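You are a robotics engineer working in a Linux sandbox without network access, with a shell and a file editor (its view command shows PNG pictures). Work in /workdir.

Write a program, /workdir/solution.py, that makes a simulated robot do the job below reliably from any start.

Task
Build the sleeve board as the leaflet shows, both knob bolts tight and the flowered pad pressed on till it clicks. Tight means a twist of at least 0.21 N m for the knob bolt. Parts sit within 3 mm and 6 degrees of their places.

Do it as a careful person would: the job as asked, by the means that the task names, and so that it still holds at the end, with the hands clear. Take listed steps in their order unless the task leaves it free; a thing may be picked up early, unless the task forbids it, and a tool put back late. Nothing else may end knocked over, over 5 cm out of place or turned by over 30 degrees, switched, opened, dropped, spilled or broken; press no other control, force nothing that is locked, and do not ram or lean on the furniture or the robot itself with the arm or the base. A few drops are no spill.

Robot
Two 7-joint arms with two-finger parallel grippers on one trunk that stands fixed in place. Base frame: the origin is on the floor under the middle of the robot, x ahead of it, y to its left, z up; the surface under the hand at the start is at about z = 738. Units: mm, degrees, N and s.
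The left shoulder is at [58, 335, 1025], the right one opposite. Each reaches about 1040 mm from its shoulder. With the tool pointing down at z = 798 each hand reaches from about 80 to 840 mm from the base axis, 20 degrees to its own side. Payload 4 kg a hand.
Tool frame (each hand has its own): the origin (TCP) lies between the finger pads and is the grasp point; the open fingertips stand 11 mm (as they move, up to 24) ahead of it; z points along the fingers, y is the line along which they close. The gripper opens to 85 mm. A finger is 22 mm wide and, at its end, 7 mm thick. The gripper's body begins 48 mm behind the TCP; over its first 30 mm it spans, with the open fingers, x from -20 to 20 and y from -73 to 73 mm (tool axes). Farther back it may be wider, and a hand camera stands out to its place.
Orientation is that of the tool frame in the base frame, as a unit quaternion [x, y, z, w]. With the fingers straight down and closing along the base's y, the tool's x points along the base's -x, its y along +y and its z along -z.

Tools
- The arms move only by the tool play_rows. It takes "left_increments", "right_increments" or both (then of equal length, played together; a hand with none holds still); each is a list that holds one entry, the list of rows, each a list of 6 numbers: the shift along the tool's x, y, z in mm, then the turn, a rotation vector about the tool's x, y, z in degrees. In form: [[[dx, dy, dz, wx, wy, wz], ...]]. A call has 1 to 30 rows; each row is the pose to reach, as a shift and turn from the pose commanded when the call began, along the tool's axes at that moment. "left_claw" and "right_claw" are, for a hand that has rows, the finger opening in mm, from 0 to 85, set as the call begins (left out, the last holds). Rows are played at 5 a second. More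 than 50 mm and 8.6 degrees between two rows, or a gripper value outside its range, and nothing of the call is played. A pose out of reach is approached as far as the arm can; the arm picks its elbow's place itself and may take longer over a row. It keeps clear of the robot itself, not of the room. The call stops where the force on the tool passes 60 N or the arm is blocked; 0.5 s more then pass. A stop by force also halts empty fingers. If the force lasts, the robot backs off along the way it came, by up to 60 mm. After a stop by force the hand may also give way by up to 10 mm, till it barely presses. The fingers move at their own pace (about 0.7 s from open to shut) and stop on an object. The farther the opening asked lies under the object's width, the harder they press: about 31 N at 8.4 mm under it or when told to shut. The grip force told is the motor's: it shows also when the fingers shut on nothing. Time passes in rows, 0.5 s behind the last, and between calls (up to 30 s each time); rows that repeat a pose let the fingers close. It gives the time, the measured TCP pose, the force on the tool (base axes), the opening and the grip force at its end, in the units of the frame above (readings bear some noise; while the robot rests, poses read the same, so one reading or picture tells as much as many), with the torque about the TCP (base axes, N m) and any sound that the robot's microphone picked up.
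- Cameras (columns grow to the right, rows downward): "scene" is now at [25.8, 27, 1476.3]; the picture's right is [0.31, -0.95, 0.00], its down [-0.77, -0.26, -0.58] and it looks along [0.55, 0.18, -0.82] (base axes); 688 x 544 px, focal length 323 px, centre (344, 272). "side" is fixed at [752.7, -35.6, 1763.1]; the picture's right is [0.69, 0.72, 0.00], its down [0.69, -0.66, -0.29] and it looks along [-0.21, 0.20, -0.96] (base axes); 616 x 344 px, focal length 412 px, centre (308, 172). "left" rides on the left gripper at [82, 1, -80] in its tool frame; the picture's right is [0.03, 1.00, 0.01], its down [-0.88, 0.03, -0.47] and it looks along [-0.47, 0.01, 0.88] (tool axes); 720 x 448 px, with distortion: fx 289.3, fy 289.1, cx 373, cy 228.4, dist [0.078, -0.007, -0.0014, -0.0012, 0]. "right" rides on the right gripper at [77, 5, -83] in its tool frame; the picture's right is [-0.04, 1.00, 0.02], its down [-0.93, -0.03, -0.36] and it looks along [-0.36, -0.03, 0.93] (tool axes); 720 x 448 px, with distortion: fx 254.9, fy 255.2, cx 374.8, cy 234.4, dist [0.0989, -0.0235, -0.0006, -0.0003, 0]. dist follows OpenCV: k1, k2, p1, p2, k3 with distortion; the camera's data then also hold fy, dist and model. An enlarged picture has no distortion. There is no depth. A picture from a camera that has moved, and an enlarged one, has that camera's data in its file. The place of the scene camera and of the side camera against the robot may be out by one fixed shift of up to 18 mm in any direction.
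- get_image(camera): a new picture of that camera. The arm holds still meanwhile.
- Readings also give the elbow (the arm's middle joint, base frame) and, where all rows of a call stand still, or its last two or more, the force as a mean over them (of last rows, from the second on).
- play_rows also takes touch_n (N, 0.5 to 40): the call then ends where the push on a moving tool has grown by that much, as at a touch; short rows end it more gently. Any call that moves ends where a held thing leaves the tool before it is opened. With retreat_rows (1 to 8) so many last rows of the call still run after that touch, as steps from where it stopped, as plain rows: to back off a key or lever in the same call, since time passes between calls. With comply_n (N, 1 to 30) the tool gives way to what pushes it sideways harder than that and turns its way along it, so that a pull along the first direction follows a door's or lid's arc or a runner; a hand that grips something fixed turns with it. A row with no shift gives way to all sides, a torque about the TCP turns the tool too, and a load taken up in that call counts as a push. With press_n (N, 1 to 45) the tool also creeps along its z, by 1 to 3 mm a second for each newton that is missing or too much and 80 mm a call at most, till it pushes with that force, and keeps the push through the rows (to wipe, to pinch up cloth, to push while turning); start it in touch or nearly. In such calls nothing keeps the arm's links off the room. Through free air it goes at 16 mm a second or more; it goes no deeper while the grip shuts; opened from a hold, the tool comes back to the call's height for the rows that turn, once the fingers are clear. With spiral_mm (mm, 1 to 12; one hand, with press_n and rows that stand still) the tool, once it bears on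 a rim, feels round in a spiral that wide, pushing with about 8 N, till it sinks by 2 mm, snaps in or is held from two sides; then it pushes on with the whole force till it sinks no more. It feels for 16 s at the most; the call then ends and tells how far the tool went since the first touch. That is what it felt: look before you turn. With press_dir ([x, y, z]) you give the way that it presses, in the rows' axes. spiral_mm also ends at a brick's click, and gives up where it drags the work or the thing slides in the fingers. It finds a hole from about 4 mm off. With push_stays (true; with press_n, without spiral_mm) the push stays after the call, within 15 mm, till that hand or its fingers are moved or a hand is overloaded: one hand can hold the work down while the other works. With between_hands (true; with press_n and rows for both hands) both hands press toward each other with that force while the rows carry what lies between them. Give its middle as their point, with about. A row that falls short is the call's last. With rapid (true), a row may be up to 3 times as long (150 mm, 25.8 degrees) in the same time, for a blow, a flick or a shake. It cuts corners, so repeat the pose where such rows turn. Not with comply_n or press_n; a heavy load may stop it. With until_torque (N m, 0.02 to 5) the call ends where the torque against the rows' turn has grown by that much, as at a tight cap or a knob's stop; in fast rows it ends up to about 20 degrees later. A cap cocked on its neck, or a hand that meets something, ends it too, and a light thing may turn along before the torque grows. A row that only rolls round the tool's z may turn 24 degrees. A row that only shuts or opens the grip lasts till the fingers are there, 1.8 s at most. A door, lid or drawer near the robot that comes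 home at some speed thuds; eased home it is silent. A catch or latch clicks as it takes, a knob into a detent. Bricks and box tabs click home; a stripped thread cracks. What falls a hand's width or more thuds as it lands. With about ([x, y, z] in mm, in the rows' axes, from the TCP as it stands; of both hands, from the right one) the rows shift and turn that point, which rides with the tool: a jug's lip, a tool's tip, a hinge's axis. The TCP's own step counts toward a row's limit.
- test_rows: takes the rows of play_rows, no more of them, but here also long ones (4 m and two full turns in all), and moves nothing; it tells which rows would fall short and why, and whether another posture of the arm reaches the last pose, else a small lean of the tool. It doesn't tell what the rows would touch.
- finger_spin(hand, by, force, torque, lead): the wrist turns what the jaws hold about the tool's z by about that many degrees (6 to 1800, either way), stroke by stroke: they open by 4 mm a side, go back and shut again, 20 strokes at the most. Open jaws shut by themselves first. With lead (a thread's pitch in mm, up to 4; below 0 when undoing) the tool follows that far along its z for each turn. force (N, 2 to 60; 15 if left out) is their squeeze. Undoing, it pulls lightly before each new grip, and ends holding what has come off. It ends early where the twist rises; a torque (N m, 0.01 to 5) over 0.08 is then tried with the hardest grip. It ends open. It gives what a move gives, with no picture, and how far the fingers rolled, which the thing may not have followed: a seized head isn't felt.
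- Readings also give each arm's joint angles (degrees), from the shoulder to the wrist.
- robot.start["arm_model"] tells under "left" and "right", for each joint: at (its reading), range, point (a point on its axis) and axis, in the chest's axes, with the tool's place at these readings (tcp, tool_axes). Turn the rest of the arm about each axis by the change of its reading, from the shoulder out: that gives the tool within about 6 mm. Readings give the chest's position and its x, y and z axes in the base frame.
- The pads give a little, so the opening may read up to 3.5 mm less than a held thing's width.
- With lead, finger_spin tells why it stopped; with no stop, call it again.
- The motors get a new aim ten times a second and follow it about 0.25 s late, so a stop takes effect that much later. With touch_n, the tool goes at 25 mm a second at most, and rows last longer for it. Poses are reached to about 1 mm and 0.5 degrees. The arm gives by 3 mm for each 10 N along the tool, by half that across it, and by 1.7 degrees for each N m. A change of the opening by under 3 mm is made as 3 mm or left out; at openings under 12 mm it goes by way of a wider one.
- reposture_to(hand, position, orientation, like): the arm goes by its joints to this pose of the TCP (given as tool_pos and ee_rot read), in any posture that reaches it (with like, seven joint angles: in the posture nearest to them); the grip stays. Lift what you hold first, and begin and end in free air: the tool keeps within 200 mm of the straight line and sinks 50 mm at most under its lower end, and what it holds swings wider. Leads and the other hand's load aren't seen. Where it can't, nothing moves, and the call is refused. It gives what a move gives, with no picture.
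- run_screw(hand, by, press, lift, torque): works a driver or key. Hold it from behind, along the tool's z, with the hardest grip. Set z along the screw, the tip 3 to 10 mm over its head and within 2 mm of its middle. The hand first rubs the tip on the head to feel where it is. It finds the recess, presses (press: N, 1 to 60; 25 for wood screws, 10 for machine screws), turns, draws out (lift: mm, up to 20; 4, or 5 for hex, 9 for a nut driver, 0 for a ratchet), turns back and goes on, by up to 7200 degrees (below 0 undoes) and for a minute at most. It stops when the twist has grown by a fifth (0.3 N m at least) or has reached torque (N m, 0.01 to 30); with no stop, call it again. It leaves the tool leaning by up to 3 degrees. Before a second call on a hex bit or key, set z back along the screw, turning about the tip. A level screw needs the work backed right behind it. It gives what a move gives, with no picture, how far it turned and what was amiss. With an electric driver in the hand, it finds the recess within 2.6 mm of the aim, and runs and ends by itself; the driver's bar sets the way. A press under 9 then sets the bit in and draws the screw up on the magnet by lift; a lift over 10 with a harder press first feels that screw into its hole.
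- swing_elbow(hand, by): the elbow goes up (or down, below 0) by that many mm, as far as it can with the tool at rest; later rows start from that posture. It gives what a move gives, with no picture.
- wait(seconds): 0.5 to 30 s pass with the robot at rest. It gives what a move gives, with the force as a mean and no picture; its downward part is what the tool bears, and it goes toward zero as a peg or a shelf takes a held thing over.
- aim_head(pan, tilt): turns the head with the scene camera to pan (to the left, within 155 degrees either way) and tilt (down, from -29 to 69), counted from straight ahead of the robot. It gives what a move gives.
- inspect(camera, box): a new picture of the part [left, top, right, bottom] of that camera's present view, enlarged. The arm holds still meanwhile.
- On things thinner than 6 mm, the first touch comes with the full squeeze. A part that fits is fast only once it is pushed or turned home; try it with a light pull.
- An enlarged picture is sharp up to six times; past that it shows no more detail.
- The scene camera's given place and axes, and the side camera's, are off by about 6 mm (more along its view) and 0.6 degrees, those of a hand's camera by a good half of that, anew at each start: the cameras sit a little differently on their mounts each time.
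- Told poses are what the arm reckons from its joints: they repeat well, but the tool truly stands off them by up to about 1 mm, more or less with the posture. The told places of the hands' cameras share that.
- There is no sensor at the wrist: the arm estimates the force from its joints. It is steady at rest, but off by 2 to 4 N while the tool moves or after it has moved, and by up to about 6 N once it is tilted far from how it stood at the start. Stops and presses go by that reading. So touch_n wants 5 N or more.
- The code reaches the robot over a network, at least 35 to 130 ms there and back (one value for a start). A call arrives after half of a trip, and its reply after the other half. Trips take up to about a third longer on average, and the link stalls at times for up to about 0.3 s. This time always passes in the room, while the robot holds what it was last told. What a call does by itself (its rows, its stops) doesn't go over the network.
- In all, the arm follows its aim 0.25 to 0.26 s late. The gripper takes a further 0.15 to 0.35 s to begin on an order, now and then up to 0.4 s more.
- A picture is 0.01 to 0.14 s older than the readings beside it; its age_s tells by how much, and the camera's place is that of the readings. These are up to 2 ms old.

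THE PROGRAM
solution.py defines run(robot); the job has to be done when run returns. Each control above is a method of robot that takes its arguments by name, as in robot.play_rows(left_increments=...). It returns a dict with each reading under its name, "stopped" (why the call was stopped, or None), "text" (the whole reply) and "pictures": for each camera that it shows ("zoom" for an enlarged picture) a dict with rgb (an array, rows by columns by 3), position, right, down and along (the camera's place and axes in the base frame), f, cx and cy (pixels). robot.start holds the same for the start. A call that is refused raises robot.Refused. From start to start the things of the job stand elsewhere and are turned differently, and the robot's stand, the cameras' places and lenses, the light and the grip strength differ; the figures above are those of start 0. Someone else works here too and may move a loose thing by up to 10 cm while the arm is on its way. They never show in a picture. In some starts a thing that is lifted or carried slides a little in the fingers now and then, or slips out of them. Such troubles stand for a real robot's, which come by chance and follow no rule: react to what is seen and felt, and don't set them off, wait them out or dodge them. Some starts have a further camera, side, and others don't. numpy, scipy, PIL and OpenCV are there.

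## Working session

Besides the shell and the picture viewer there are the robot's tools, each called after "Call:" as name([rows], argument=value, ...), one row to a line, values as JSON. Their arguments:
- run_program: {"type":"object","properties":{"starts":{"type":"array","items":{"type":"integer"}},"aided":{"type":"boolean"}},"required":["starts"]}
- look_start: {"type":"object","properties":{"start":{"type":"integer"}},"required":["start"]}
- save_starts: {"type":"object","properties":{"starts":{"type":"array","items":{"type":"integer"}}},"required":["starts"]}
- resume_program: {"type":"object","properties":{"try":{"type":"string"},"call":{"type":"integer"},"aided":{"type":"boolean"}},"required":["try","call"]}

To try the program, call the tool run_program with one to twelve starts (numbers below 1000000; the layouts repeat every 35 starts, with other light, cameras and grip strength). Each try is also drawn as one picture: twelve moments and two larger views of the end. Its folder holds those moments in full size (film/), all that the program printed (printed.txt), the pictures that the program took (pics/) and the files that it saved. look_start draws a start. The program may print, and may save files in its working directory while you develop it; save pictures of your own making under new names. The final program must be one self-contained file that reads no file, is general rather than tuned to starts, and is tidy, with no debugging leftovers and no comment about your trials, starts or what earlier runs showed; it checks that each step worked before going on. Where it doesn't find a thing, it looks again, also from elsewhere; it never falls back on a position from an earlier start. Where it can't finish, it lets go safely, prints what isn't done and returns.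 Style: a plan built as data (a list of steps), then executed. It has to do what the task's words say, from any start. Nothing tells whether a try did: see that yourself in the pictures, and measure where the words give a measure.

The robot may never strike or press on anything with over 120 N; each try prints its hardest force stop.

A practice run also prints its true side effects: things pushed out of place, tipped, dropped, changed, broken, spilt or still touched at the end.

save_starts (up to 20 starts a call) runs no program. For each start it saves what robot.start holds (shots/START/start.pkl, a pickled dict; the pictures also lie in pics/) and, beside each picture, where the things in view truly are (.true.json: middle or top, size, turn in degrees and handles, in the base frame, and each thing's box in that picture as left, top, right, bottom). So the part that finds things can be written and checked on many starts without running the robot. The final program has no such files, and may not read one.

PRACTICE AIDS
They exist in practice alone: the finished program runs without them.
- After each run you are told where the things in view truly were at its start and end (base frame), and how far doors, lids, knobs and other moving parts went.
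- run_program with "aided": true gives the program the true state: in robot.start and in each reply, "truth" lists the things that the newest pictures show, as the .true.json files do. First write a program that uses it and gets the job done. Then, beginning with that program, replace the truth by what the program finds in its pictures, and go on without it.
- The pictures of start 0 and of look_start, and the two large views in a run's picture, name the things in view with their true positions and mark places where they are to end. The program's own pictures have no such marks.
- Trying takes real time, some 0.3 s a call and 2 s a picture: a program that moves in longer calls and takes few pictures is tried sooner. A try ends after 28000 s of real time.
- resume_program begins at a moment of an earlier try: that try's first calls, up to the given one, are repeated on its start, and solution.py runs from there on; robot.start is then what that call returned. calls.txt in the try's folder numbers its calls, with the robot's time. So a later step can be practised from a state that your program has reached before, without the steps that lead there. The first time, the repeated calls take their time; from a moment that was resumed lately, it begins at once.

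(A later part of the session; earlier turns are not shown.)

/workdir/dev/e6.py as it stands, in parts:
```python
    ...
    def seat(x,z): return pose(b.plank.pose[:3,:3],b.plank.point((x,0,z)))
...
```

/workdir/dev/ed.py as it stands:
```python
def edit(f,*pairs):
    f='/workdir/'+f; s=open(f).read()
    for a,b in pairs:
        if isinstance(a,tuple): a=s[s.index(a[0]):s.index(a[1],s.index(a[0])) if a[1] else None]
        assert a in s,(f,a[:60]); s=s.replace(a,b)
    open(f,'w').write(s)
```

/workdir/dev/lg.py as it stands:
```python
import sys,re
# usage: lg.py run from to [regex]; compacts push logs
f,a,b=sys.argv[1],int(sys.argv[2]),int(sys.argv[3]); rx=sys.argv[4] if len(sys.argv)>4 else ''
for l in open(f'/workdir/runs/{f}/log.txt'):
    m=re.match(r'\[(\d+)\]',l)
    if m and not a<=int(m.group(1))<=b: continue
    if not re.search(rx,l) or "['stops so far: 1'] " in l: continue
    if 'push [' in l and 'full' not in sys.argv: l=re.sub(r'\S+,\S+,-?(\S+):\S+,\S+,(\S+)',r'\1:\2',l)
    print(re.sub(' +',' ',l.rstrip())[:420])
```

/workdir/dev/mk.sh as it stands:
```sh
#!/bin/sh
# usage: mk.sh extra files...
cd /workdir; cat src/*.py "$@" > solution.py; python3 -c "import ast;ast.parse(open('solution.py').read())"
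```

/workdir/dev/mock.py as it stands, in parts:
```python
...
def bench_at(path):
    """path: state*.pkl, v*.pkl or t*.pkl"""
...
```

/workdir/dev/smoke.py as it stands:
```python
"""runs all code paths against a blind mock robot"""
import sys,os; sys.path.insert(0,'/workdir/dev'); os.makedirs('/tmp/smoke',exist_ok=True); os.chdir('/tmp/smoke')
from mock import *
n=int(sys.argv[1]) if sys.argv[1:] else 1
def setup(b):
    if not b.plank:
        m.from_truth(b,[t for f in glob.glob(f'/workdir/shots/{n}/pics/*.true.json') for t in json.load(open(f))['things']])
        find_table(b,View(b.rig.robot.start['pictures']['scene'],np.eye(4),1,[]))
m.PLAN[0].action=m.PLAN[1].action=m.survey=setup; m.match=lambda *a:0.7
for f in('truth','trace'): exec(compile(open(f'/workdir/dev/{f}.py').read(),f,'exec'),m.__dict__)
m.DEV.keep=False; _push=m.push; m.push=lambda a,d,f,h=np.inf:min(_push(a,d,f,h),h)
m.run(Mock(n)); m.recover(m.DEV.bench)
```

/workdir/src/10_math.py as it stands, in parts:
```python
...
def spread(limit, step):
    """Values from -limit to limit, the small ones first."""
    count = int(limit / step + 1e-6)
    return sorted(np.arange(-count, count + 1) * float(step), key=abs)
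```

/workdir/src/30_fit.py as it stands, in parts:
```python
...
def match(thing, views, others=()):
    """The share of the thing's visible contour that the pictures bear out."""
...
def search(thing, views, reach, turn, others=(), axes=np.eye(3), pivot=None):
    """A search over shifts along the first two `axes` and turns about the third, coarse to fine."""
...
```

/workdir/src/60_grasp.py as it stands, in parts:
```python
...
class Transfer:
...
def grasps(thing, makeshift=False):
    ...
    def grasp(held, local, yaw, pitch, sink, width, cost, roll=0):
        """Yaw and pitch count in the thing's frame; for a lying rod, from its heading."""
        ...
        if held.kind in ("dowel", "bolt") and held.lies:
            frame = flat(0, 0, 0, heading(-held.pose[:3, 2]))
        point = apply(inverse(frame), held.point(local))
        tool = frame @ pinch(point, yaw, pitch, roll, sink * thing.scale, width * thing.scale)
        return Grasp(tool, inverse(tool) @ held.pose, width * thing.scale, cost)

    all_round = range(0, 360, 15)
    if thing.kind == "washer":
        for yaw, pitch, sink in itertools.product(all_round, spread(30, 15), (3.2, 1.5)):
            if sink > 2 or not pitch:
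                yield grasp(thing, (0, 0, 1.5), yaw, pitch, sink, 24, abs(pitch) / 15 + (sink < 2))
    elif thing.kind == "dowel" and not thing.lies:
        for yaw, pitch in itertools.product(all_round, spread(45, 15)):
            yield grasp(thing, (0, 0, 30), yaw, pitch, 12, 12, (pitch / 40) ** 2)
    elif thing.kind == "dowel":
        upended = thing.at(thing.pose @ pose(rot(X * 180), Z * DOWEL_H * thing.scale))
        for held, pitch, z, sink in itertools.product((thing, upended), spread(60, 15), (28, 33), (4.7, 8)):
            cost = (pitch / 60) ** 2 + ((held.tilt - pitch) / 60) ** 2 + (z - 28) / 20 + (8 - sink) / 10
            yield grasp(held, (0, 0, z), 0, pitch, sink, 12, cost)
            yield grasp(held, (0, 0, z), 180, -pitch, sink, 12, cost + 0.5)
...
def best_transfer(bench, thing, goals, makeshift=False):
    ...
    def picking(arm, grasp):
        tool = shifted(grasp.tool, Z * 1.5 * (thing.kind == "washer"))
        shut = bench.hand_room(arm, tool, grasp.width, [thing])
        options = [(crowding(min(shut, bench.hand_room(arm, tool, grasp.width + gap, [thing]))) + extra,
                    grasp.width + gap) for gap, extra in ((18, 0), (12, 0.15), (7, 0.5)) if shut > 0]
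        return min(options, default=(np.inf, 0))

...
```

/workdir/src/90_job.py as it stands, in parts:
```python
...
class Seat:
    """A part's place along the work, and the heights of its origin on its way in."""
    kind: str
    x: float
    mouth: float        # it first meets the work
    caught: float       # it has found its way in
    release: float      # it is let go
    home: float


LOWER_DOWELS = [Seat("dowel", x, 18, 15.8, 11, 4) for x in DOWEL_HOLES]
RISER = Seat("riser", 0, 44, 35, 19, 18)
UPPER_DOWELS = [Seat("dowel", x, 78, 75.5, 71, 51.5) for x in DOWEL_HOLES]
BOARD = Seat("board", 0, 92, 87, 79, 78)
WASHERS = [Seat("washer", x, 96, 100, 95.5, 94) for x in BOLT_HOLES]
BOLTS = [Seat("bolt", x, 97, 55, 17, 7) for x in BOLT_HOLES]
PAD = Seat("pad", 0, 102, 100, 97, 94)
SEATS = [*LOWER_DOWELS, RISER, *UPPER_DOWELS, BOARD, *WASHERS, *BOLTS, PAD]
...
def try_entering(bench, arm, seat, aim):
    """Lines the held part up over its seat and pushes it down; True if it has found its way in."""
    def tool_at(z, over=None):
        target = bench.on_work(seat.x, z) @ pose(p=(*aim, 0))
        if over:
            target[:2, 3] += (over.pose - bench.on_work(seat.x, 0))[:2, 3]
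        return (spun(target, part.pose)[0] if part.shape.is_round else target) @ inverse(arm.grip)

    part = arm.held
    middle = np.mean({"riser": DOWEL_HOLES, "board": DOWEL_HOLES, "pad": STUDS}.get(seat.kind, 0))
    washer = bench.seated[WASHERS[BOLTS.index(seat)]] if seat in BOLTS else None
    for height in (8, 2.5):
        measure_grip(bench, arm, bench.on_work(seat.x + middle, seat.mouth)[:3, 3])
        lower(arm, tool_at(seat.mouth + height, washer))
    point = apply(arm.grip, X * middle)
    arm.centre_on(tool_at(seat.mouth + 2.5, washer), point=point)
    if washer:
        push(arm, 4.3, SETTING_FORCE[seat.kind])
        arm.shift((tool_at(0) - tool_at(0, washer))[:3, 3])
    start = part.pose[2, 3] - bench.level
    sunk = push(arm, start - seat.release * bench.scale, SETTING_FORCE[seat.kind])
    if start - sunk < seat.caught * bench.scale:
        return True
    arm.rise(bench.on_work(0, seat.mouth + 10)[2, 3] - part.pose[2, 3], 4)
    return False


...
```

View /workdir/runs/024_start105/peek.png

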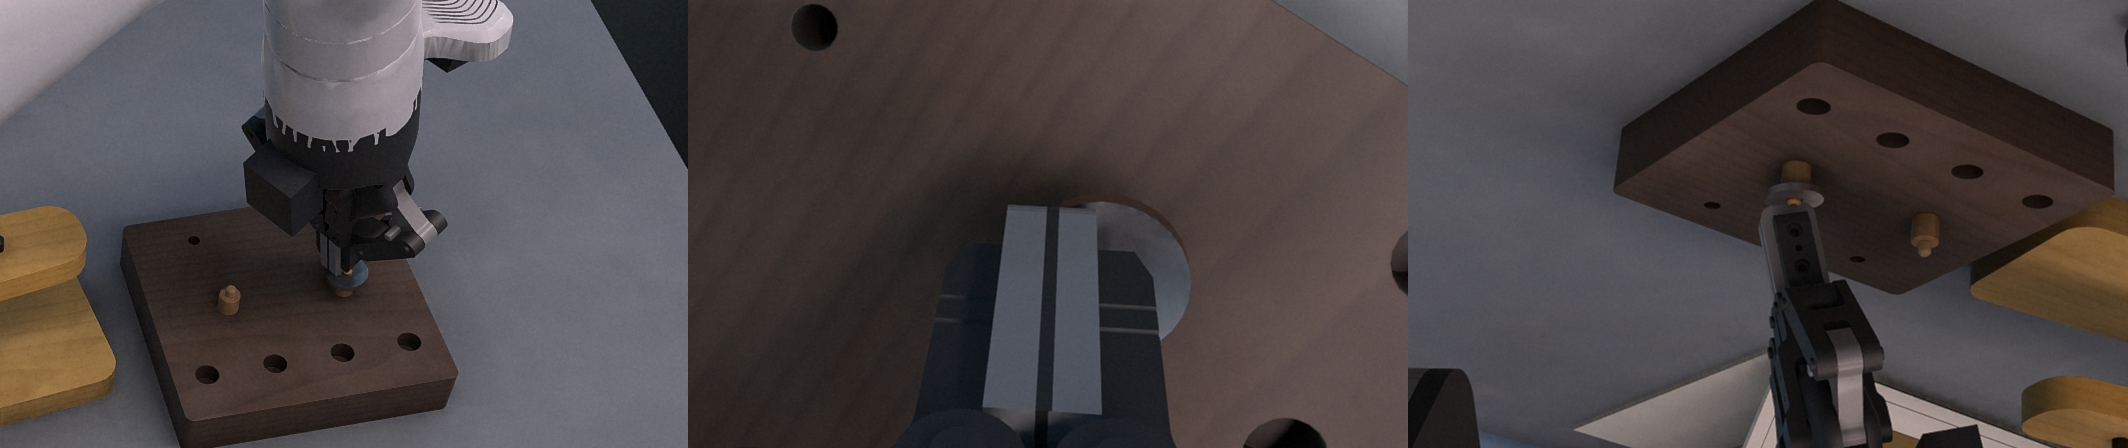

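```bash
cd /workdir && python3 - <<'E'
import sys; sys.path.insert(0,'/workdir/dev'); from ed import edit
edit('src/60_grasp.py',
(('        for yaw, pitch, sink in itertools.product(all_round, spread(30, 15), (3.2','    elif thing.kind == "dowel" and'),
'''        for yaw, pitch in itertools.product(all_round, spread(30, 7.5)):
            yield grasp(thing, (0, 0, 1.5), yaw, pitch, 4 + min(abs(pitch) / 7, 3), 24, abs(pitch) / 15)
        for yaw in all_round:
            yield grasp(thing, (0, 0, 1.5), yaw, 0, 2.2, 24, 1)
'''),
('Z * 1.5 * (thing.kind == "washer")','Z * 2.5 * (thing.kind == "washer")'))
edit('src/90_job.py',('Seat("washer", x, 96, 100, 95.5, 94)','Seat("washer", x, 98, 103, 97, 94)'),
('start - seat.release * bench.scale,','start - (seat.release - 2) * bench.scale,'),
('15.8, 11, 4','15.8, 12, 4'),('44, 35, 19, 18','44, 35, 20, 18'),('92, 87, 79, 78','92, 87, 80, 78'),('97, 55, 17, 7','97, 55, 18, 7'),('102, 100, 97, 94','102, 100, 98, 94'),
('# it is let go','# from here on it may be let go'))
E
dev/mk.sh dev/truth.py dev/trace.py; python3 dev/smoke.py 2 2>&1 | tail -5 | cut -c1-200;  grep -A25 CRASH /tmp/smoke/log.txt | head -30; grep -E "NOWAY|picked" /tmp/smoke/log.txt | cut -c1-60
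```

```text
The sleeve board is built.
[18] picked dowel left cost 0.0 lean 0 open 11.6 of 11.6 F 3
[60] picked dowel left cost 0.2 lean 15 open 11.6 of 11.6 F 
[105] picked riser left cost 0.1 lean 0 open 42.0 of 42.0 F 
[155] picked dowel left cost 0.2 lean 15 open 11.6 of 11.6 F
[198] picked dowel right cost 0.8 lean 30 open 11.6 of 11.6 
[243] picked board left cost 2.7 lean 16 open 58.5 of 58.5 F
[256] picked board left cost 0.3 lean 0 open 58.5 of 58.5 F 
[302] picked washer left cost 1.4 lean 15 open 23.1 of 23.1 
[330] picked washer left cost 2.1 lean 22 open 23.1 of 23.1 
[360] picked bolt left cost 0.1 lean 40 open 27.9 of 27.9 F 
[413] picked bolt left cost 1.1 lean 0 open 5.5 of 5.5 F 30.
[425] picked bolt left cost 0.1 lean 40 open 27.9 of 27.9 F 
[510] picked pad left cost 0.5 lean 0 open 51.7 of 51.7 F 30
```

Call:
run_program(starts=[105,106,107,114])

```text
start 105: the program ran to its end; ended at 1396 s after 796 calls; force stops 0; side effects: none; picture: runs/025_start105/film.png
truly, at the start (base frame, mm): base plank middle [566.0, 159.0, 746.0], turned -67.0 degrees; riser block middle [447.0, 490.0, 767.0], turned -141.0 degrees; tapered board middle [600.0, 473.0, 749.0], turned 112.0 degrees; dowel middle [743.0, -50.0, 757.0], turned -92.0 degrees; dowel middle [364.0, 172.0, 757.0], turned -148.0 degrees; dowel middle [617.0, 87.0, 775.0], turned 103.0 degrees; dowel middle [595.0, -228.0, 757.0], turned -29.0 degrees; washer middle [634.0, -88.0, 781.0], turned 88.0 degrees; washer middle [653.0, -154.0, 781.0], turned -77.0 degrees; flowered pad middle [412.0, 210.0, 746.0], turned 108.0 degrees; knob bolt middle [432.0, 11.0, 747.0], turned -177.0 degrees; knob bolt middle [487.0, -98.0, 747.0], turned 92.0 degrees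; hardware stand middle [643.0, -121.0, 761.0], turned -74.0 degrees; leaflet middle [876.0, 276.0, 877.0], turned -79.0 degrees
truly, at the end (base frame, mm): base plank middle [560.0, 159.0, 746.0], turned -65.0 degrees; riser block middle [526.0, 234.0, 785.0], turned -66.0 degrees; tapered board middle [560.0, 159.0, 826.0], turned -66.0 degrees; dowel middle [511.0, 268.0, 808.0], turned -86.0 degrees; dowel middle [511.0, 267.0, 761.0], turned 106.0 degrees; dowel middle [549.0, 182.0, 808.0], turned 98.0 degrees; washer middle [499.0, 295.0, 832.0], turned 95.0 degrees; washer middle [523.0, 241.0, 832.0], turned -69.0 degrees; flowered pad middle [585.0, 105.0, 839.0], turned -65.0 degrees; knob bolt middle [523.0, 240.0, 797.0], turned -121.0 degrees; knob bolt middle [498.0, 294.0, 797.0], turned 164.0 degrees
The sleeve board is built.

start 106: the program ran to its end; ended at 1392 s after 888 calls; force stops 0; side effects: none; picture: runs/025_start106/film.png
truly, at the start (base frame, mm): base plank middle [537.0, 208.0, 749.0], turned -94.0 degrees; riser block middle [642.0, 491.0, 769.0], turned 43.0 degrees; tapered board middle [647.0, 184.0, 752.0], turned -94.0 degrees; dowel middle [523.0, 156.0, 777.0], turned 63.0 degrees; dowel middle [688.0, -108.0, 759.0], turned -151.0 degrees; dowel middle [590.0, 32.0, 759.0], turned -94.0 degrees; dowel middle [597.0, -29.0, 759.0], turned -74.0 degrees; washer middle [437.0, -137.0, 782.0], turned 75.0 degrees; washer middle [409.0, -198.0, 782.0], turned -134.0 degrees; flowered pad middle [411.0, 480.0, 749.0], turned -107.0 degrees; knob bolt middle [415.0, -19.0, 750.0], turned 180.0 degrees; knob bolt middle [337.0, 42.0, 749.0], turned 179.0 degrees; hardware stand middle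 [423.0, -168.0, 763.0], turned -114.0 degrees
truly, at the end (base frame, mm): base plank middle [537.0, 205.0, 749.0], turned -94.0 degrees; riser block middle [543.0, 285.0, 787.0], turned -94.0 degrees; tapered board middle [537.0, 205.0, 827.0], turned -94.0 degrees; dowel middle [545.0, 321.0, 763.0], turned 66.0 degrees; dowel middle [539.0, 229.0, 809.0], turned -148.0 degrees; dowel middle [545.0, 320.0, 809.0], turned -92.0 degrees; dowel middle [539.0, 229.0, 763.0], turned -74.0 degrees; washer middle [548.0, 350.0, 832.0], turned 69.0 degrees; washer middle [543.0, 292.0, 832.0], turned -132.0 degrees; flowered pad middle [534.0, 147.0, 840.0], turned -94.0 degrees; knob bolt middle [543.0, 292.0, 798.0], turned 19.0 degrees; knob bolt middle [547.0, 350.0, 798.0], turned 170.0 degrees
press the pad on till it clicks: the pad is not where it was seen
The sleeve board is built.

start 107: the program ran to its end; ended at 1488 s after 862 calls; force stops 0; side effects: none; picture: runs/025_start107/film.png
truly, at the start (base frame, mm): base plank middle [657.0, 232.0, 743.0], turned -90.0 degrees; riser block middle [612.0, 517.0, 763.0], turned -173.0 degrees; tapered board middle [807.0, 284.0, 746.0], turned -84.0 degrees; dowel middle [721.0, -6.0, 753.0], turned -139.0 degrees; dowel middle [547.0, 78.0, 771.0], turned -22.0 degrees; dowel middle [764.0, -244.0, 753.0], turned -154.0 degrees; dowel middle [561.0, -229.0, 753.0], turned -61.0 degrees; washer middle [683.0, -109.0, 776.0], turned 90.0 degrees; washer middle [688.0, -176.0, 776.0], turned 111.0 degrees; flowered pad middle [525.0, 105.0, 743.0], turned -78.0 degrees; knob bolt middle [538.0, -122.0, 744.0], turned 129.0 degrees; knob bolt middle [629.0, -20.0, 744.0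], turned 162.0 degrees; hardware stand middle [686.0, -143.0, 757.0], turned -86.0 degrees
truly, at the end (base frame, mm): base plank middle [656.0, 232.0, 743.0], turned -90.0 degrees; riser block middle [657.0, 312.0, 780.0], turned -91.0 degrees; tapered board middle [655.0, 232.0, 821.0], turned -91.0 degrees; dowel middle [656.0, 256.0, 757.0], turned -139.0 degrees; dowel middle [657.0, 348.0, 757.0], turned -38.0 degrees; dowel middle [656.0, 256.0, 803.0], turned -136.0 degrees; dowel middle [657.0, 348.0, 803.0], turned -46.0 degrees; washer middle [657.0, 377.0, 826.0], turned 78.0 degrees; washer middle [657.0, 319.0, 826.0], turned 115.0 degrees; flowered pad middle [655.0, 174.0, 833.0], turned -90.0 degrees; knob bolt middle [657.0, 376.0, 792.0], turned 63.0 degrees; knob bolt middle [656.0, 319.0, 792.0], turned -80.0 degrees
press the pad on till it clicks: the pad is not in its place
The sleeve board is built.

start 114: the program ran to its end; ended at 1432 s after 843 calls; force stops 0; side effects: none; picture: runs/025_start114/film.png
truly, at the start (base frame, mm): base plank middle [513.0, 69.0, 745.0], turned -105.0 degrees; riser block middle [453.0, 337.0, 766.0], turned 175.0 degrees; tapered board middle [660.0, 182.0, 748.0], turned -88.0 degrees; dowel middle [590.0, -339.0, 756.0], turned -135.0 degrees; dowel middle [539.0, -15.0, 774.0], turned -31.0 degrees; dowel middle [397.0, 90.0, 774.0], turned 25.0 degrees; dowel middle [385.0, -98.0, 756.0], turned 97.0 degrees; washer middle [480.0, -186.0, 779.0], turned 100.0 degrees; washer middle [470.0, -253.0, 779.0], turned 64.0 degrees; flowered pad middle [402.0, 146.0, 745.0], turned -85.0 degrees; knob bolt middle [608.0, -179.0, 746.0], turned 53.0 degrees; knob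 bolt middle [405.0, -376.0, 746.0], turned 29.0 degrees; hardware stand middle [475.0, -219.0, 760.0], turned -99.0 degrees; leaflet middle [864.0, 116.0, 862.0], turned -105.0 degrees
truly, at the end (base frame, mm): base plank middle [513.0, 71.0, 745.0], turned -105.0 degrees; riser block middle [534.0, 149.0, 783.0], turned -104.0 degrees; tapered board middle [514.0, 71.0, 825.0], turned -104.0 degrees; dowel middle [519.0, 95.0, 806.0], turned -90.0 degrees; dowel middle [542.0, 185.0, 760.0], turned -30.0 degrees; dowel middle [519.0, 95.0, 760.0], turned 32.0 degrees; dowel middle [543.0, 185.0, 806.0], turned 101.0 degrees; washer middle [550.0, 214.0, 830.0], turned 99.0 degrees; washer middle [535.0, 156.0, 830.0], turned 99.0 degrees; flowered pad middle [499.0, 14.0, 837.0], turned -104.0 degrees; knob bolt middle [535.0, 156.0, 795.0], turned 3.0 degrees; knob bolt middle [550.0, 213.0, 795.0], turned 115.0 degrees
put the first knob bolt in: the left arm finds no free way
The sleeve board is built.
```

```bash
cd /workdir && cp -r src dev/src_025 && cat > dev/sum.py <<'E'
"""one compact line per step"""
import sys,re,glob
for d in sorted(glob.glob(f'/workdir/runs/{sys.argv[1]}*')):
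    print('==',d.split('/')[-1]); o=[]; lo=int(sys.argv[2]) if sys.argv[2:] else 0; hi=int(sys.argv[3]) if sys.argv[3:] else 99; k=0
    def flush():
        if o and lo<=k<=hi: print(' '.join(o)[:900])
        o.clear()
    for l in open(d+'/log.txt'):
        m=re.match(r'\[(\d+)\] +(.*)',l)
        if not m: continue
        n,l=m.groups(); w=l.split(); f=lambda s:[float(x) for x in re.findall(r'-?\d+\.?\d*',s)]
        if w[0]=='STEP': flush(); k=int(w[1]); o.append(f'{w[1]}@{n}')
        elif w[0] in('examine','measure_grip','measure_seated','calibrate_hand'): o.append({'e':'e','c':'c'}.get(w[0][0]) or w[0][8]); o[-1]+=re.search(r' m(\d\.\d\d)',l).group(1).replace('0.','').replace('1.00','99')
        elif w[0]=='picked': o.append(('~' if 'makeshift' in l else '')+w[1][:3]+w[2][0].upper()+w[4]+'/'+w[6])
        elif w[0]=='grip':
            v=f(l); a=max(map(abs,v[:3])); r=max(map(abs,v[3:5]));
            if a>1.5: o.append('(d%.0f)'%a)
        elif w[0]=='push':
            st=re.findall(r'\S+,\S+,(\S+):\S+,\S+,(\S+)',l); v=f(l); o.append('p%.0f/%.0f:%dN'%(max(-float(s[0]) for s in st),v[0],max(float(s[1]) for s in st)) if st else 'p?')
        elif w[0]=='pressed': o.append('='+w[1])
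        elif w[0]=='seated': v=f(l); o.append('%s%.1f,%.1f'%('' if w[1]=='True' else 'NO',(v[0]**2+v[1]**2)**.5,v[2]))
        elif w[0]=='!' and 'finger_spin' in l: o.append('spin'+(re.search(r'rolled: (\S+?)\.',l) or [0,'?'])[1]+('T' if 'torque asked' in l else '!' if 'topped' in l else ''))
        elif w[0]=='!': o.append('!'+l[13:70])
        elif w[0]=='stock': o.append('stock'+l[l.index('lacking')+8:l.index('hints')].strip())
        elif w[0] in('TROUBLE','CRASH','NOWAY','END'): o.append(f'[{n}]'+l)
    flush()
E
python3 dev/sum.py 025; grep finger_spin runs/025_start105/log.txt | head -5 | cut -c1-250
```

```text
== 025_start105
0@3 c98 c99
1@56 stock[]
2@76 e93 dowL0.0/0 g86 g83 p10/10:12N s95 0.4,6.5 p10/15:40N =-0.6
3@139 e97 dowL0.0/0 g89 g80 p8/11:20N s94 1.3,8.1 p12/18:50N =-0.7
4@208 e77 risL0.1/0 g92 g92 p28/28:0N s97 0.0,0.0 p2/8:21N =-0.1
5@267 e99 dowR0.3/15 g88 g92 p11/11:-2N s99 0.2,0.1 p4/9:23N =-0.8
6@318 e85 dowR0.5/15 g68 g91 p12/11:-2N s99 0.1,2.7 p6/11:34N =-0.9
7@372 e90 boaL0.4/0 g99 (d3) g99 p16/16:8N s97 0.0,0.0 p4/10:20N =-0.4
8@428 e89 wasL0.7/7 g98 g99 p4/6:6N s96 1.4,0.1
9@454 e89 wasL1.4/15 g89 g93 p2/5:6N s90 1.8,0.1
10@492 e60 bolR0.4/40 g83 (d2) g81 p4/4:-3N p79/79:-3N s87 1.9,5.8
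11@554 e62 bolL2.2/20 g88 (d5) g81 p5/4:1N p78/78:1N s91 1.0,5.7
12@614 s85 2.2,5.9 spin1030 s81 1.7,2.7 spin1030 s89 0.2,-0.0 spin97T spin1T s88 0.5,-0.2 s84 0.6,5.5 spin980 s83 0.7,2.9 spin1030 s92 1.5,0.2 spin122T spin1T s92 1.3,-0.2
13@694 e86 padL0.5/0 g81 (d2) g78 p8/10:11N s83 1.8,1.5 !'heard: snap'] p5/11:38N =-0.1 p4/10:32N =0.0 p4/10:32N =-0.1
14@792 [796]END cpu 102 pics 171
== 025_start106
0@3 c98 c87
1@54 stock[]
2@74 e89 dowL0.0/0 g84 g85 p10/9:1N s84 0.3,3.7 p7/12:40N =-0.9
3@138 e97 dowL0.0/0 g92 g85 p11/10:14N s86 0.8,5.3 p8/13:40N =-1.0
4@199 e93 risL0.1/0 g91 g93 p28/28:1N s97 0.0,-0.2 p3/8:23N =-0.5
5@251 e95 dowL0.0/0 g88 g84 p7/11:19N s97 0.7,20.7 p25/30:46N =-1.3
6@326 e99 dowL0.3/15 g98 g95 p11/11:2N s99 0.2,-0.1 p4/9:21N =-1.2
7@375 e99 boaL0.3/0 g99 g99 p16/16:0N s94 0.0,0.2 p3/9:20N =-0.6
8@423 e91 wasL0.0/0 g95 g96 p4/5:8N s94 0.5,-0.1
9@461 e91 wasL0.0/0 g95 g95 p6/6:4N s94 0.3,-0.0
10@492 e62 bolL0.5/40 g74 g81 p4/4:2N p36/76:14N g80 g80 p4/4:1N p36/77:12N g82 g79 p5/4:1N p36/77:11N g82 g81 p4/4:2N p79/77:5N s90 1.2,-0.1
11@641 e67 bolR3.2/10 g82 (d3) g82 p4/4:0N p77/77:2N s91 1.5,6.0
12@702 s80 1.3,3.9 spin1030 s61 0.7,1.8 spin786T spin1T s91 1.2,-1.0 s85 0.6,5.3 spin830 s83 1.1,3.3 spin1030 s49 1.3,0.7 spin432T spin60 s90 0.8,-0.8
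13@768 e27 [775]TROUBLE the pad is not where it was seen | snap_on bring fetch pick examine 70.0 58.0 stock[]
13@799 e92 padL0.3/0 g86 g84 p8/8:7N s86 1.4,1.6 !'heard: snap'] p4/10:35N =-0.5 p5/11:21N =-0.3 p5/11:22N =-0.5
14@885 [888]END cpu 118 pics 220
== 025_start107
0@3 c99 c89
1@53 stock[]
2@73 e98 dowL0.0/0 g90 g93 p10/10:0N s87 0.4,0.0 p4/9:23N =-1.1
3@127 e99 dowL0.1/15 g83 g86 p12/11:1N s85 0.1,0.0 p4/9:21N =-0.9
4@179 e97 risL0.1/0 g93 g94 p28/28:14N s96 0.0,-0.0 p3/8:20N =-1.0
5@242 e99 dowL0.2/15 g99 g96 p11/11:1N s99 0.2,-0.4 p4/8:19N =-1.3
6@295 e99 dowR0.7/30 g96 g96 p11/11:3N s99 0.4,-0.5 p3/8:21N =-1.4
7@348 e99 ~boaL2.6/16 e99 boaL0.3/0 g97 g98 p16/16:-1N s97 0.0,0.0 p4/9:22N =-0.8
8@414 e89 wasL1.4/15 g85 g92 p3/5:8N s92 0.7,-0.2
9@446 e93 wasL2.1/22 g81 g95 (d2) p3/5:6N s98 1.2,0.0
10@482 e71 bolR1.7/30 g76 g72 p4/4:2N p76/76:4N s93 1.5,6.0
11@540 e90 ~bolR0.9/17 e79 bolL0.4/40 g82 (d3) g78 p4/4:-1N p77/76:0N s96 1.9,6.0
12@615 s95 0.3,5.9 spin1010 s89 0.8,2.8 spin1020 s94 0.7,0.1 spin312T spin60 s95 0.5,-0.5 s94 0.4,5.6 spin810 s95 0.1,3.4 spin800 s93 0.8,1.5 spin754 s96 0.6,-0.3 spin1T spin60 s96 0.7,-0.6
13@703 e92 padL0.2/0 g83 g78 p9/9:5N s81 NO2.3,0.9 s81 NO2.3,0.8 [745]TROUBLE the pad is not in its place | snap_on bring confirm_seated 67.6 85.0 stock[]
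13@770 e84 padL0.0/0 g92 g80 p8/8:6N s87 1.7,1.6 !'heard: snap'] p6/11:38N =-0.9 p5/11:21N =-0.7 p5/10:24N =-0.7
14@859 [862]END cpu 118 pics 218
== 025_start114
0@3 c94 c88
1@57 stock[]
2@77 e95 dowL0.0/0 g91 g81 p11/10:20N s93 0.6,5.5 p10/16:49N =-0.8
3@151 e87 dowL0.0/0 g93 g85 p10/11:2N s97 0.7,-0.1 p3/8:21N =-0.9
4@200 e96 risL0.1/0 g94 g93 p27/28:5N s91 0.0,-0.1 p3/8:22N =-0.7
5@259 e99 dowL0.0/0 g91 g78 p11/11:2N s93 0.3,-0.4 p4/8:22N =-1.5
6@307 e98 dowR0.0/0 g93 g88 p10/12:17N s97 0.4,18.7 p23/27:43N =-1.4
7@376 e95 boaL0.3/0 g99 g99 p16/16:0N s96 0.0,-0.3 p2/8:22N =-0.6
8@432 e93 wasL0.0/0 g94 g96 p5/6:7N s93 0.7,-0.0
9@461 e88 wasR0.4/0 g97 g98 p3/5:4N s95 0.6,0.1
10@498 e87 ~bolR0.2/10 [513]NOWAY left [513]TROUBLE the left arm finds no free way | bring fetch pick travel 85.0 43.1 stock[] s93 0.6,0.1 s93 0.6,0.1
10@542 e59 bolL0.6/40 g75 (d2) g74 p4/4:1N p78/78:2N s90 1.4,6.0
11@599 e90 ~bolR0.8/8 e81 bolR0.2/50 g88 g86 p4/4:-1N p78/78:0N s84 2.4,6.0
12@672 s85 1.3,5.7 spin1030 s76 0.8,3.0 spin1030 s89 0.8,0.2 spin253T spin60 s92 0.7,-0.6 s92 0.8,5.1 spin830 s35 2.3,2.1 spin1030 s88 1.2,1.3 spin426T spin1T s89 1.0,-0.7
13@752 e91 padR0.3/0 g81 g79 p8/8:4N s79 1.2,1.4 !'heard: snap'] p5/10:34N =-0.6 p4/10:18N =-0.3 p5/10:20N =-0.3
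14@839 [843]END cpu 129 pics 212
[632]   ! finger_spin ['fingers rolled: 1030.0', 'strokes: 6']
[646]   ! finger_spin ['fingers rolled: 1030.0', 'strokes: 6']
[660]   ! finger_spin ['fingers rolled: 97.0', 'strokes: 3', 'stopped: the twist at the wrist rose to the torque asked for']
[661]   ! finger_spin ['fingers rolled: 1.0', 'strokes: 2', 'stopped: the twist at the wrist rose to the torque asked for']
[671]   ! finger_spin ['fingers rolled: 980.0', 'strokes: 6']
```

View /workdir/runs/025_start107/film.png

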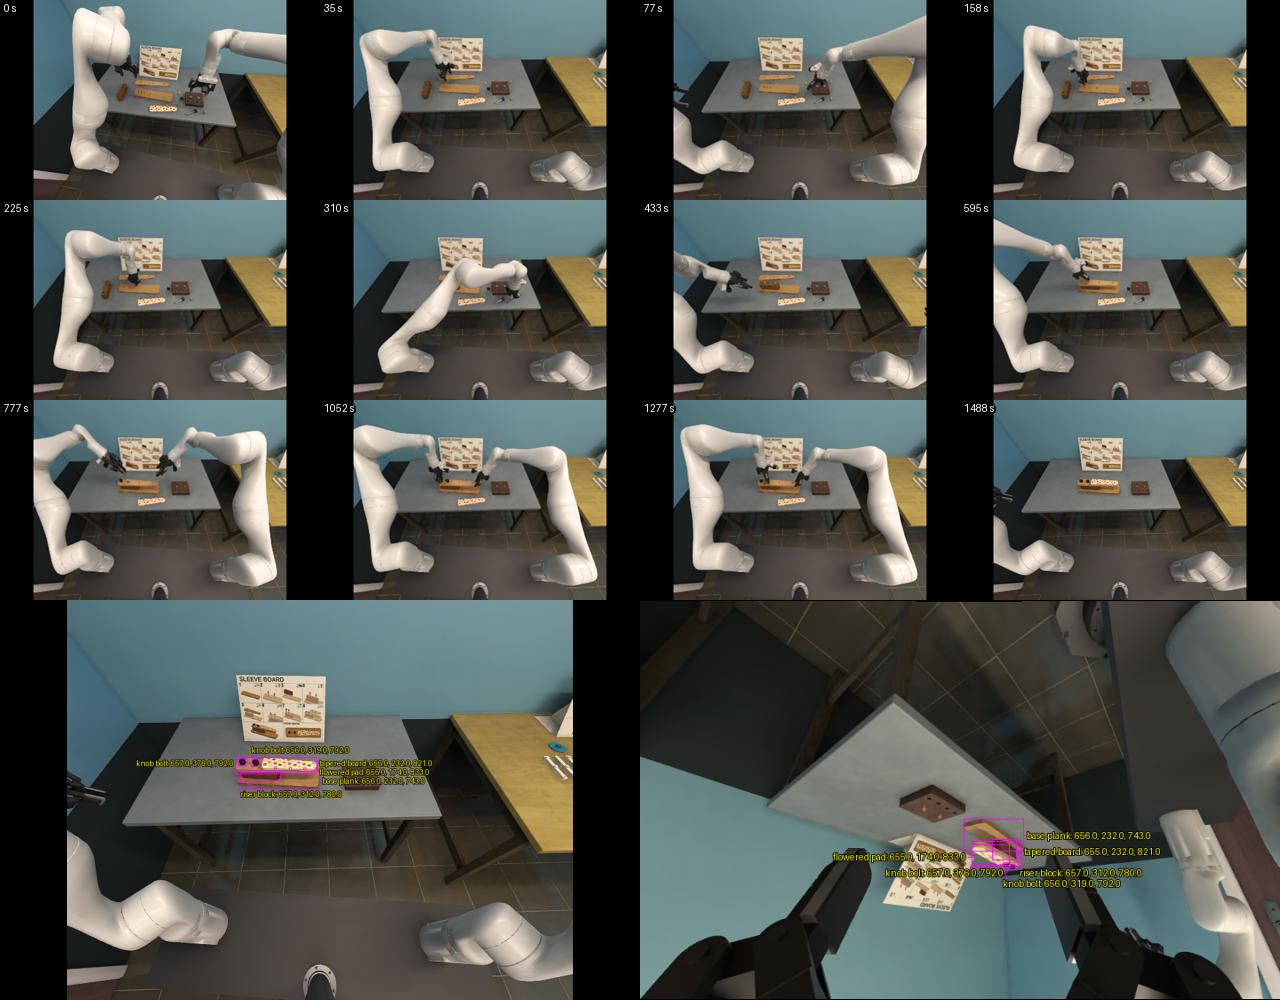

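```bash
cd /workdir && for n in 105 106 107 114; do grep -E "STEP (8|9|10|13)|seated [TF]" runs/025_start$n/log.txt | grep -A1 -E "STEP (8|9|13)" | grep seated | sed 's/.*seated//' | tr '\n' ' '; echo; done; python3 dev/lg.py 025_start106 492 641 'push \[7|measure_grip' full | cut -c1-520 | head -12;  python3 dev/lg.py 025_start105 428 492 'push|measure_' full | cut -c1-200
cat > /tmp/a.py <<'E'
import sys; sys.path.insert(0,'/workdir/dev'); from why import *
b,_,d=bench_at('025_start114/way*'); why(b,getattr(b.rig,d['arm']),d['goal'])
E
python3 /tmp/a.py
```

```text
 True [0.21 1.34 0.12]  True [ 0.98 -1.46  0.09]  True [ 1.13 -1.36  1.54] 
 True [-0.16  0.5  -0.05]  True [ 0.22  0.23 -0.03]  True [1.05 0.94 1.64] 
 True [-0.23  0.62 -0.18]  True [-0.82  0.9   0.02]  False [1.02 2.02 0.93]  True [ 0.89 -1.5   1.63] 
 True [ 0.57  0.38 -0.  ]  True [0.43 0.39 0.1 ]  True [0.54 1.12 1.43] 
[509] measure_grip bolt[547.3 352.8 909.7] y11.9 t1.4 m0.74 0.75 0.73
[512] measure_grip bolt[548.2 351.5 893.4] y12.1 t1.3 m0.81 0.82 0.80
[541] push [76.24 9. ] [-2.3 1.6 2.9] -0.1,0.0,-2.3:-2,1,2 0.0,0.0,-3.1:-2,1,-0 -0.1,-0.1,-4.5:-3,-0,0 0.1,0.0,-6.2:-2,0,1 0.1,0.0,-7.3:-2,0,1 0.2,-0.1,-9.6:-3,1,1 0.2,0.0,-12.7:-3,2,1 -0.3,-0.3,-17.0:-1,0,2 -0.2,0.2,-21.6:-2,-1,1 0.0,0.3,-25.5:-2,1,1 0.2,-0.1,-29.3:-3,1,1 0.3,0.2,-33.2:-2,1,1 -0.1,0.3,-35.6:-1,-0,5 0.1,0.0,-35.6:-5,0,14 0.2,0.3,-35.5:-3,0,7
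[544] measure_grip bolt[547.7 351.6 893.5] y12.2 t0.8 m0.80 0.83 0.77
[547] measure_grip bolt[547.6 350.7 893.1] y12.1 t0.5 m0.80 0.79 0.81
[569] push [76.89 9. ] [-2. -0.8 0.9] -0.1,0.0,-1.4:-4,0,1 -0.1,0.1,-2.7:-2,-1,-0 -0.3,0.1,-4.9:-2,-0,0 -0.3,0.2,-6.1:-3,0,1 0.0,0.2,-7.2:-0,0,2 0.3,-0.5,-9.5:-2,0,2 0.1,-0.4,-12.8:-3,0,2 0.2,-0.4,-17.2:-3,1,2 -0.7,0.6,-21.5:-1,2,1 0.4,0.2,-25.0:-2,1,2 -0.3,0.3,-29.5:-2,-2,1 -0.1,0.1,-33.5:-3,1,2 -0.1,0.2,-36.4:-2,2,2 -0.2,0.0,-36.5:-4,2,12 0.4,0.2,-36.4:-3,1,4
[572] measure_grip bolt[548.7 351.5 895. ] y12.3 t1.1 m0.82 0.86 0.77
[575] measure_grip bolt[548.7 350.9 892.7] y12.2 t0.4 m0.79 0.80 0.77
[599] push [76.61 9. ] [-1.5 -0.2 0.9] 0.1,0.2,-2.2:-1,-1,2 -0.1,0.1,-3.5:-3,0,0 0.0,0.1,-5.3:-2,1,0 0.1,-0.1,-6.5:-3,0,0 0.4,0.0,-8.8:-2,0,1 -0.6,0.0,-9.8:-2,0,1 0.2,-0.1,-13.3:-2,2,2 0.3,0.1,-17.7:-2,-0,2 -0.5,0.0,-22.2:-1,-1,0 -0.3,0.1,-25.4:-2,-1,1 0.2,0.2,-29.4:-1,0,2 0.2,-0.2,-33.4:-3,2,0 0.5,-0.1,-36.0:-2,-0,5 0.1,-0.2,-36.0:-3,0,9 0.0,-0.2,-36.0:-3,0,11 0.0,-0.1,-36.0:-2,0,5
[602] measure_grip bolt[548.7 351.7 893.6] y12.3 t1.0 m0.82 0.83 0.80
[605] measure_grip bolt[546.6 351.4 892.8] y12.3 t0.3 m0.81 0.84 0.77
[637] push [76.63 9. ] [-1.6 0.8 1.3] 0.4,0.1,-1.7:-2,0,1 -0.3,-0.2,-3.1:-1,-0,1 0.0,-0.3,-5.5:-0,-0,2 -0.2,0.0,-6.3:-2,0,1 0.0,-0.3,-7.7:-2,-1,2 0.0,1.2,-9.5:-1,-0,0 0.7,-0.5,-13.6:-3,-0,1 -0.3,-0.2,-16.9:-2,0,2 -0.1,0.0,-21.4:-3,0,1 0.1,0.0,-25.6:-3,1,1 0.3,0.1,-28.9:-2,0,0 -0.2,0.3,-33.3:-1,1,1 0.0,0.5,-37.3:-2,1,0 0.1,0.1,-41.4:-2,3,1 -0.1,-0.4,-45.3:-1,2,2 -0.1,-0.3,-49.5:-2,1,1 0.0,-0.2,-53.1:-2,1,2 0.2,0.0,-57
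[442] measure_grip washer[505.4 296.6 857.5] y0.2 t0.7 m0.98 0.98
[444] measure_grip washer[506.8 295.7 844.5] y0.2 t0.2 m0.99 0.99
[450] push [5.72 5. ] [0.5 0.3 0.3] -0.3,0.0,-1.1:1,0,-1 0.1,0.0,-3.4:-0,1,0 0.5,0.0,-3.5:-0,1,2 0.4,0.0,-3.5:0,1,6 0.5,0.0,-3.5:-1,1,3
[454] measure_seated washer[507.3 296.4 832.1] y0.4 t0.0 m0.96 0.93 0.99
[471] measure_grip washer[528.1 241.4 858.8] y0.4 t0.4 m0.89 0.88 0.90
[474] measure_grip washer[528.6 240.7 843.8] y0.4 t0.1 m0.93 0.93 0.93
[487] push [4.92 5. ] [-0.3 -1.4 -1. ] 0.4,0.0,-1.3:-0,-0,-1 0.4,0.1,-2.0:0,1,-0 0.4,0.0,-2.1:-1,1,3 0.3,0.0,-2.1:-1,1,6 0.3,0.0,-2.1:-0,1,2
[492] measure_seated washer[528. 239.8 832.1] y0.2 t0.0 m0.90 0.76 0.89 0.96
needed 1.7075407889982728 [ 279.3  559.5 1079.3] (np.float64(123.01773318671057), array([-27.76, -18.  ,   0.  ])) [ 349.58 -314.35  831.5 ] (np.float64(-16.993856697115014), array([-14.61, -47.82,   0.  ])) [-39.   14.5  41.5  96.2 -31.1  98.8 -39.1]
24 room -0 at 17 ik False 7 [-20. -17.  20. 138. -35.  58. -27.]
25 room -14 at 17 ik False 8 [-16. -22.  11. 140. -37.  53. -30.]
27 room -22 at 17 ik True 26 [ -69.  -74. -114.   76.  -28.   30.  -52.]
34 room -10 at 25 ik False 10 [ -22.  -17.   17.  139.  -37.   57. -127.]
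35 room -12 at 24 ik False 11 [ -23.  -21.    9.  139.  -38.   56. -140.]
37 room -24 at 24 ik False 13 [ -28.  -28.   -8.  137.  -42.   58. -166.]
```

View /workdir/runs/025_start105/f0444_washer.jpg

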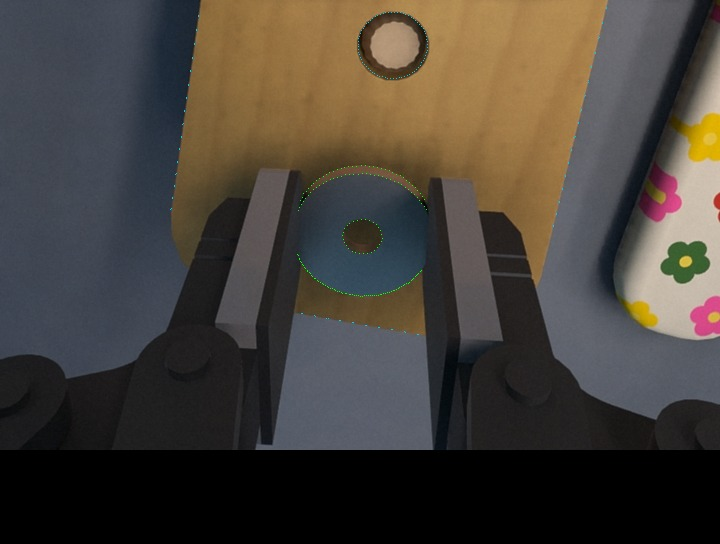

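```bash
cd /workdir && python3 dev/lg.py 025_start105 372 492 'grip ch|push|seated' full | cut -c1-330
```

```text
[388] grip change [-2.54 0.61 -0.2 ] [ 0.2 -0.23 -0.09] plank [0.06 0.21 0. ] open 60.8
[392] grip change [-0.18 0.26 0.05] [-0.11 -0.04 -0.01] plank [-0.03 -0.1 0. ] open 60.8
[408] push [16.4 16. ] [ 1. -0.8 -4.2] 0.1,-0.4,-2.1:1,-1,-3 0.6,-0.1,-3.0:1,-1,-3 -0.1,-0.1,-4.5:1,0,-1 0.0,-0.2,-4.8:0,-2,2 0.1,-0.2,-4.9:1,-2,5 0.3,-0.2,-5.2:1,-2,8 -1.8,1.0,-13.5:2,-4,-3 -0.7,0.6,-14.5:-1,-1,-4 -0.9,0.2,-15.8:-0,-1,-4 0.0,0.4,-16.2:-2,-1,-2 -0.1,0.4,-16.2:-2,-1,-2
[413] measure_seated board[563.2 159.6 826.2] y-67.2 t0.2 m0.97 0.98 0.94 0.97
[413] seated True [-0. 0. 0.02]
[427] push [ 9.62 45. 3.62] [-0.3 1. -0.5] 0.4,0.1,-1.3:-1,2,-0 -0.4,0.3,-3.2:0,2,-1 -0.1,0.1,-3.9:0,2,0 -0.1,0.1,-3.9:-0,2,3 -0.1,0.1,-3.9:-2,2,6 -0.2,0.1,-3.9:-1,2,10 -0.2,0.1,-4.0:-2,3,13 -0.2,0.1,-4.0:-4,3,17 -0.3,0.0,-4.0:-3,3,20 -0.1,0.0,-3.9:-2,4,7
[442] grip change [-0.36 0.45 0.5 ] [-0.53 0.25 -0.23] plank [1.93 0.09 0. ] open 22.7
[444] grip change [ 0.48 -0.12 -0.6 ] [ 0.2 0.26 -0.08] plank [ 0.31 -0.16 0. ] open 22.7
[450] push [5.72 5. ] [0.5 0.3 0.3] -0.3,0.0,-1.1:1,0,-1 0.1,0.0,-3.4:-0,1,0 0.5,0.0,-3.5:-0,1,2 0.4,0.0,-3.5:0,1,6 0.5,0.0,-3.5:-1,1,3
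[454] measure_seated washer[507.3 296.4 832.1] y0.4 t0.0 m0.96 0.93 0.99
[454] seated True [0.21 1.34 0.12]
[471] grip change [-0.33 0.08 0.56] [ 0.49 0.54 -0.26] plank [-0.1 -0.03 0. ] open 23.2
[474] grip change [-0.49 0.18 -0.35] [ 0.1 -0.19 -0.09] plank [-0.19 0.12 0. ] open 23.2
[487] push [4.92 5. ] [-0.3 -1.4 -1. ] 0.4,0.0,-1.3:-0,-0,-1 0.4,0.1,-2.0:0,1,-0 0.4,0.0,-2.1:-1,1,3 0.3,0.0,-2.1:-1,1,6 0.3,0.0,-2.1:-0,1,2
[492] measure_seated washer[528. 239.8 832.1] y0.2 t0.0 m0.90 0.76 0.89 0.96
[492] seated True [ 0.98 -1.46 0.09]
```

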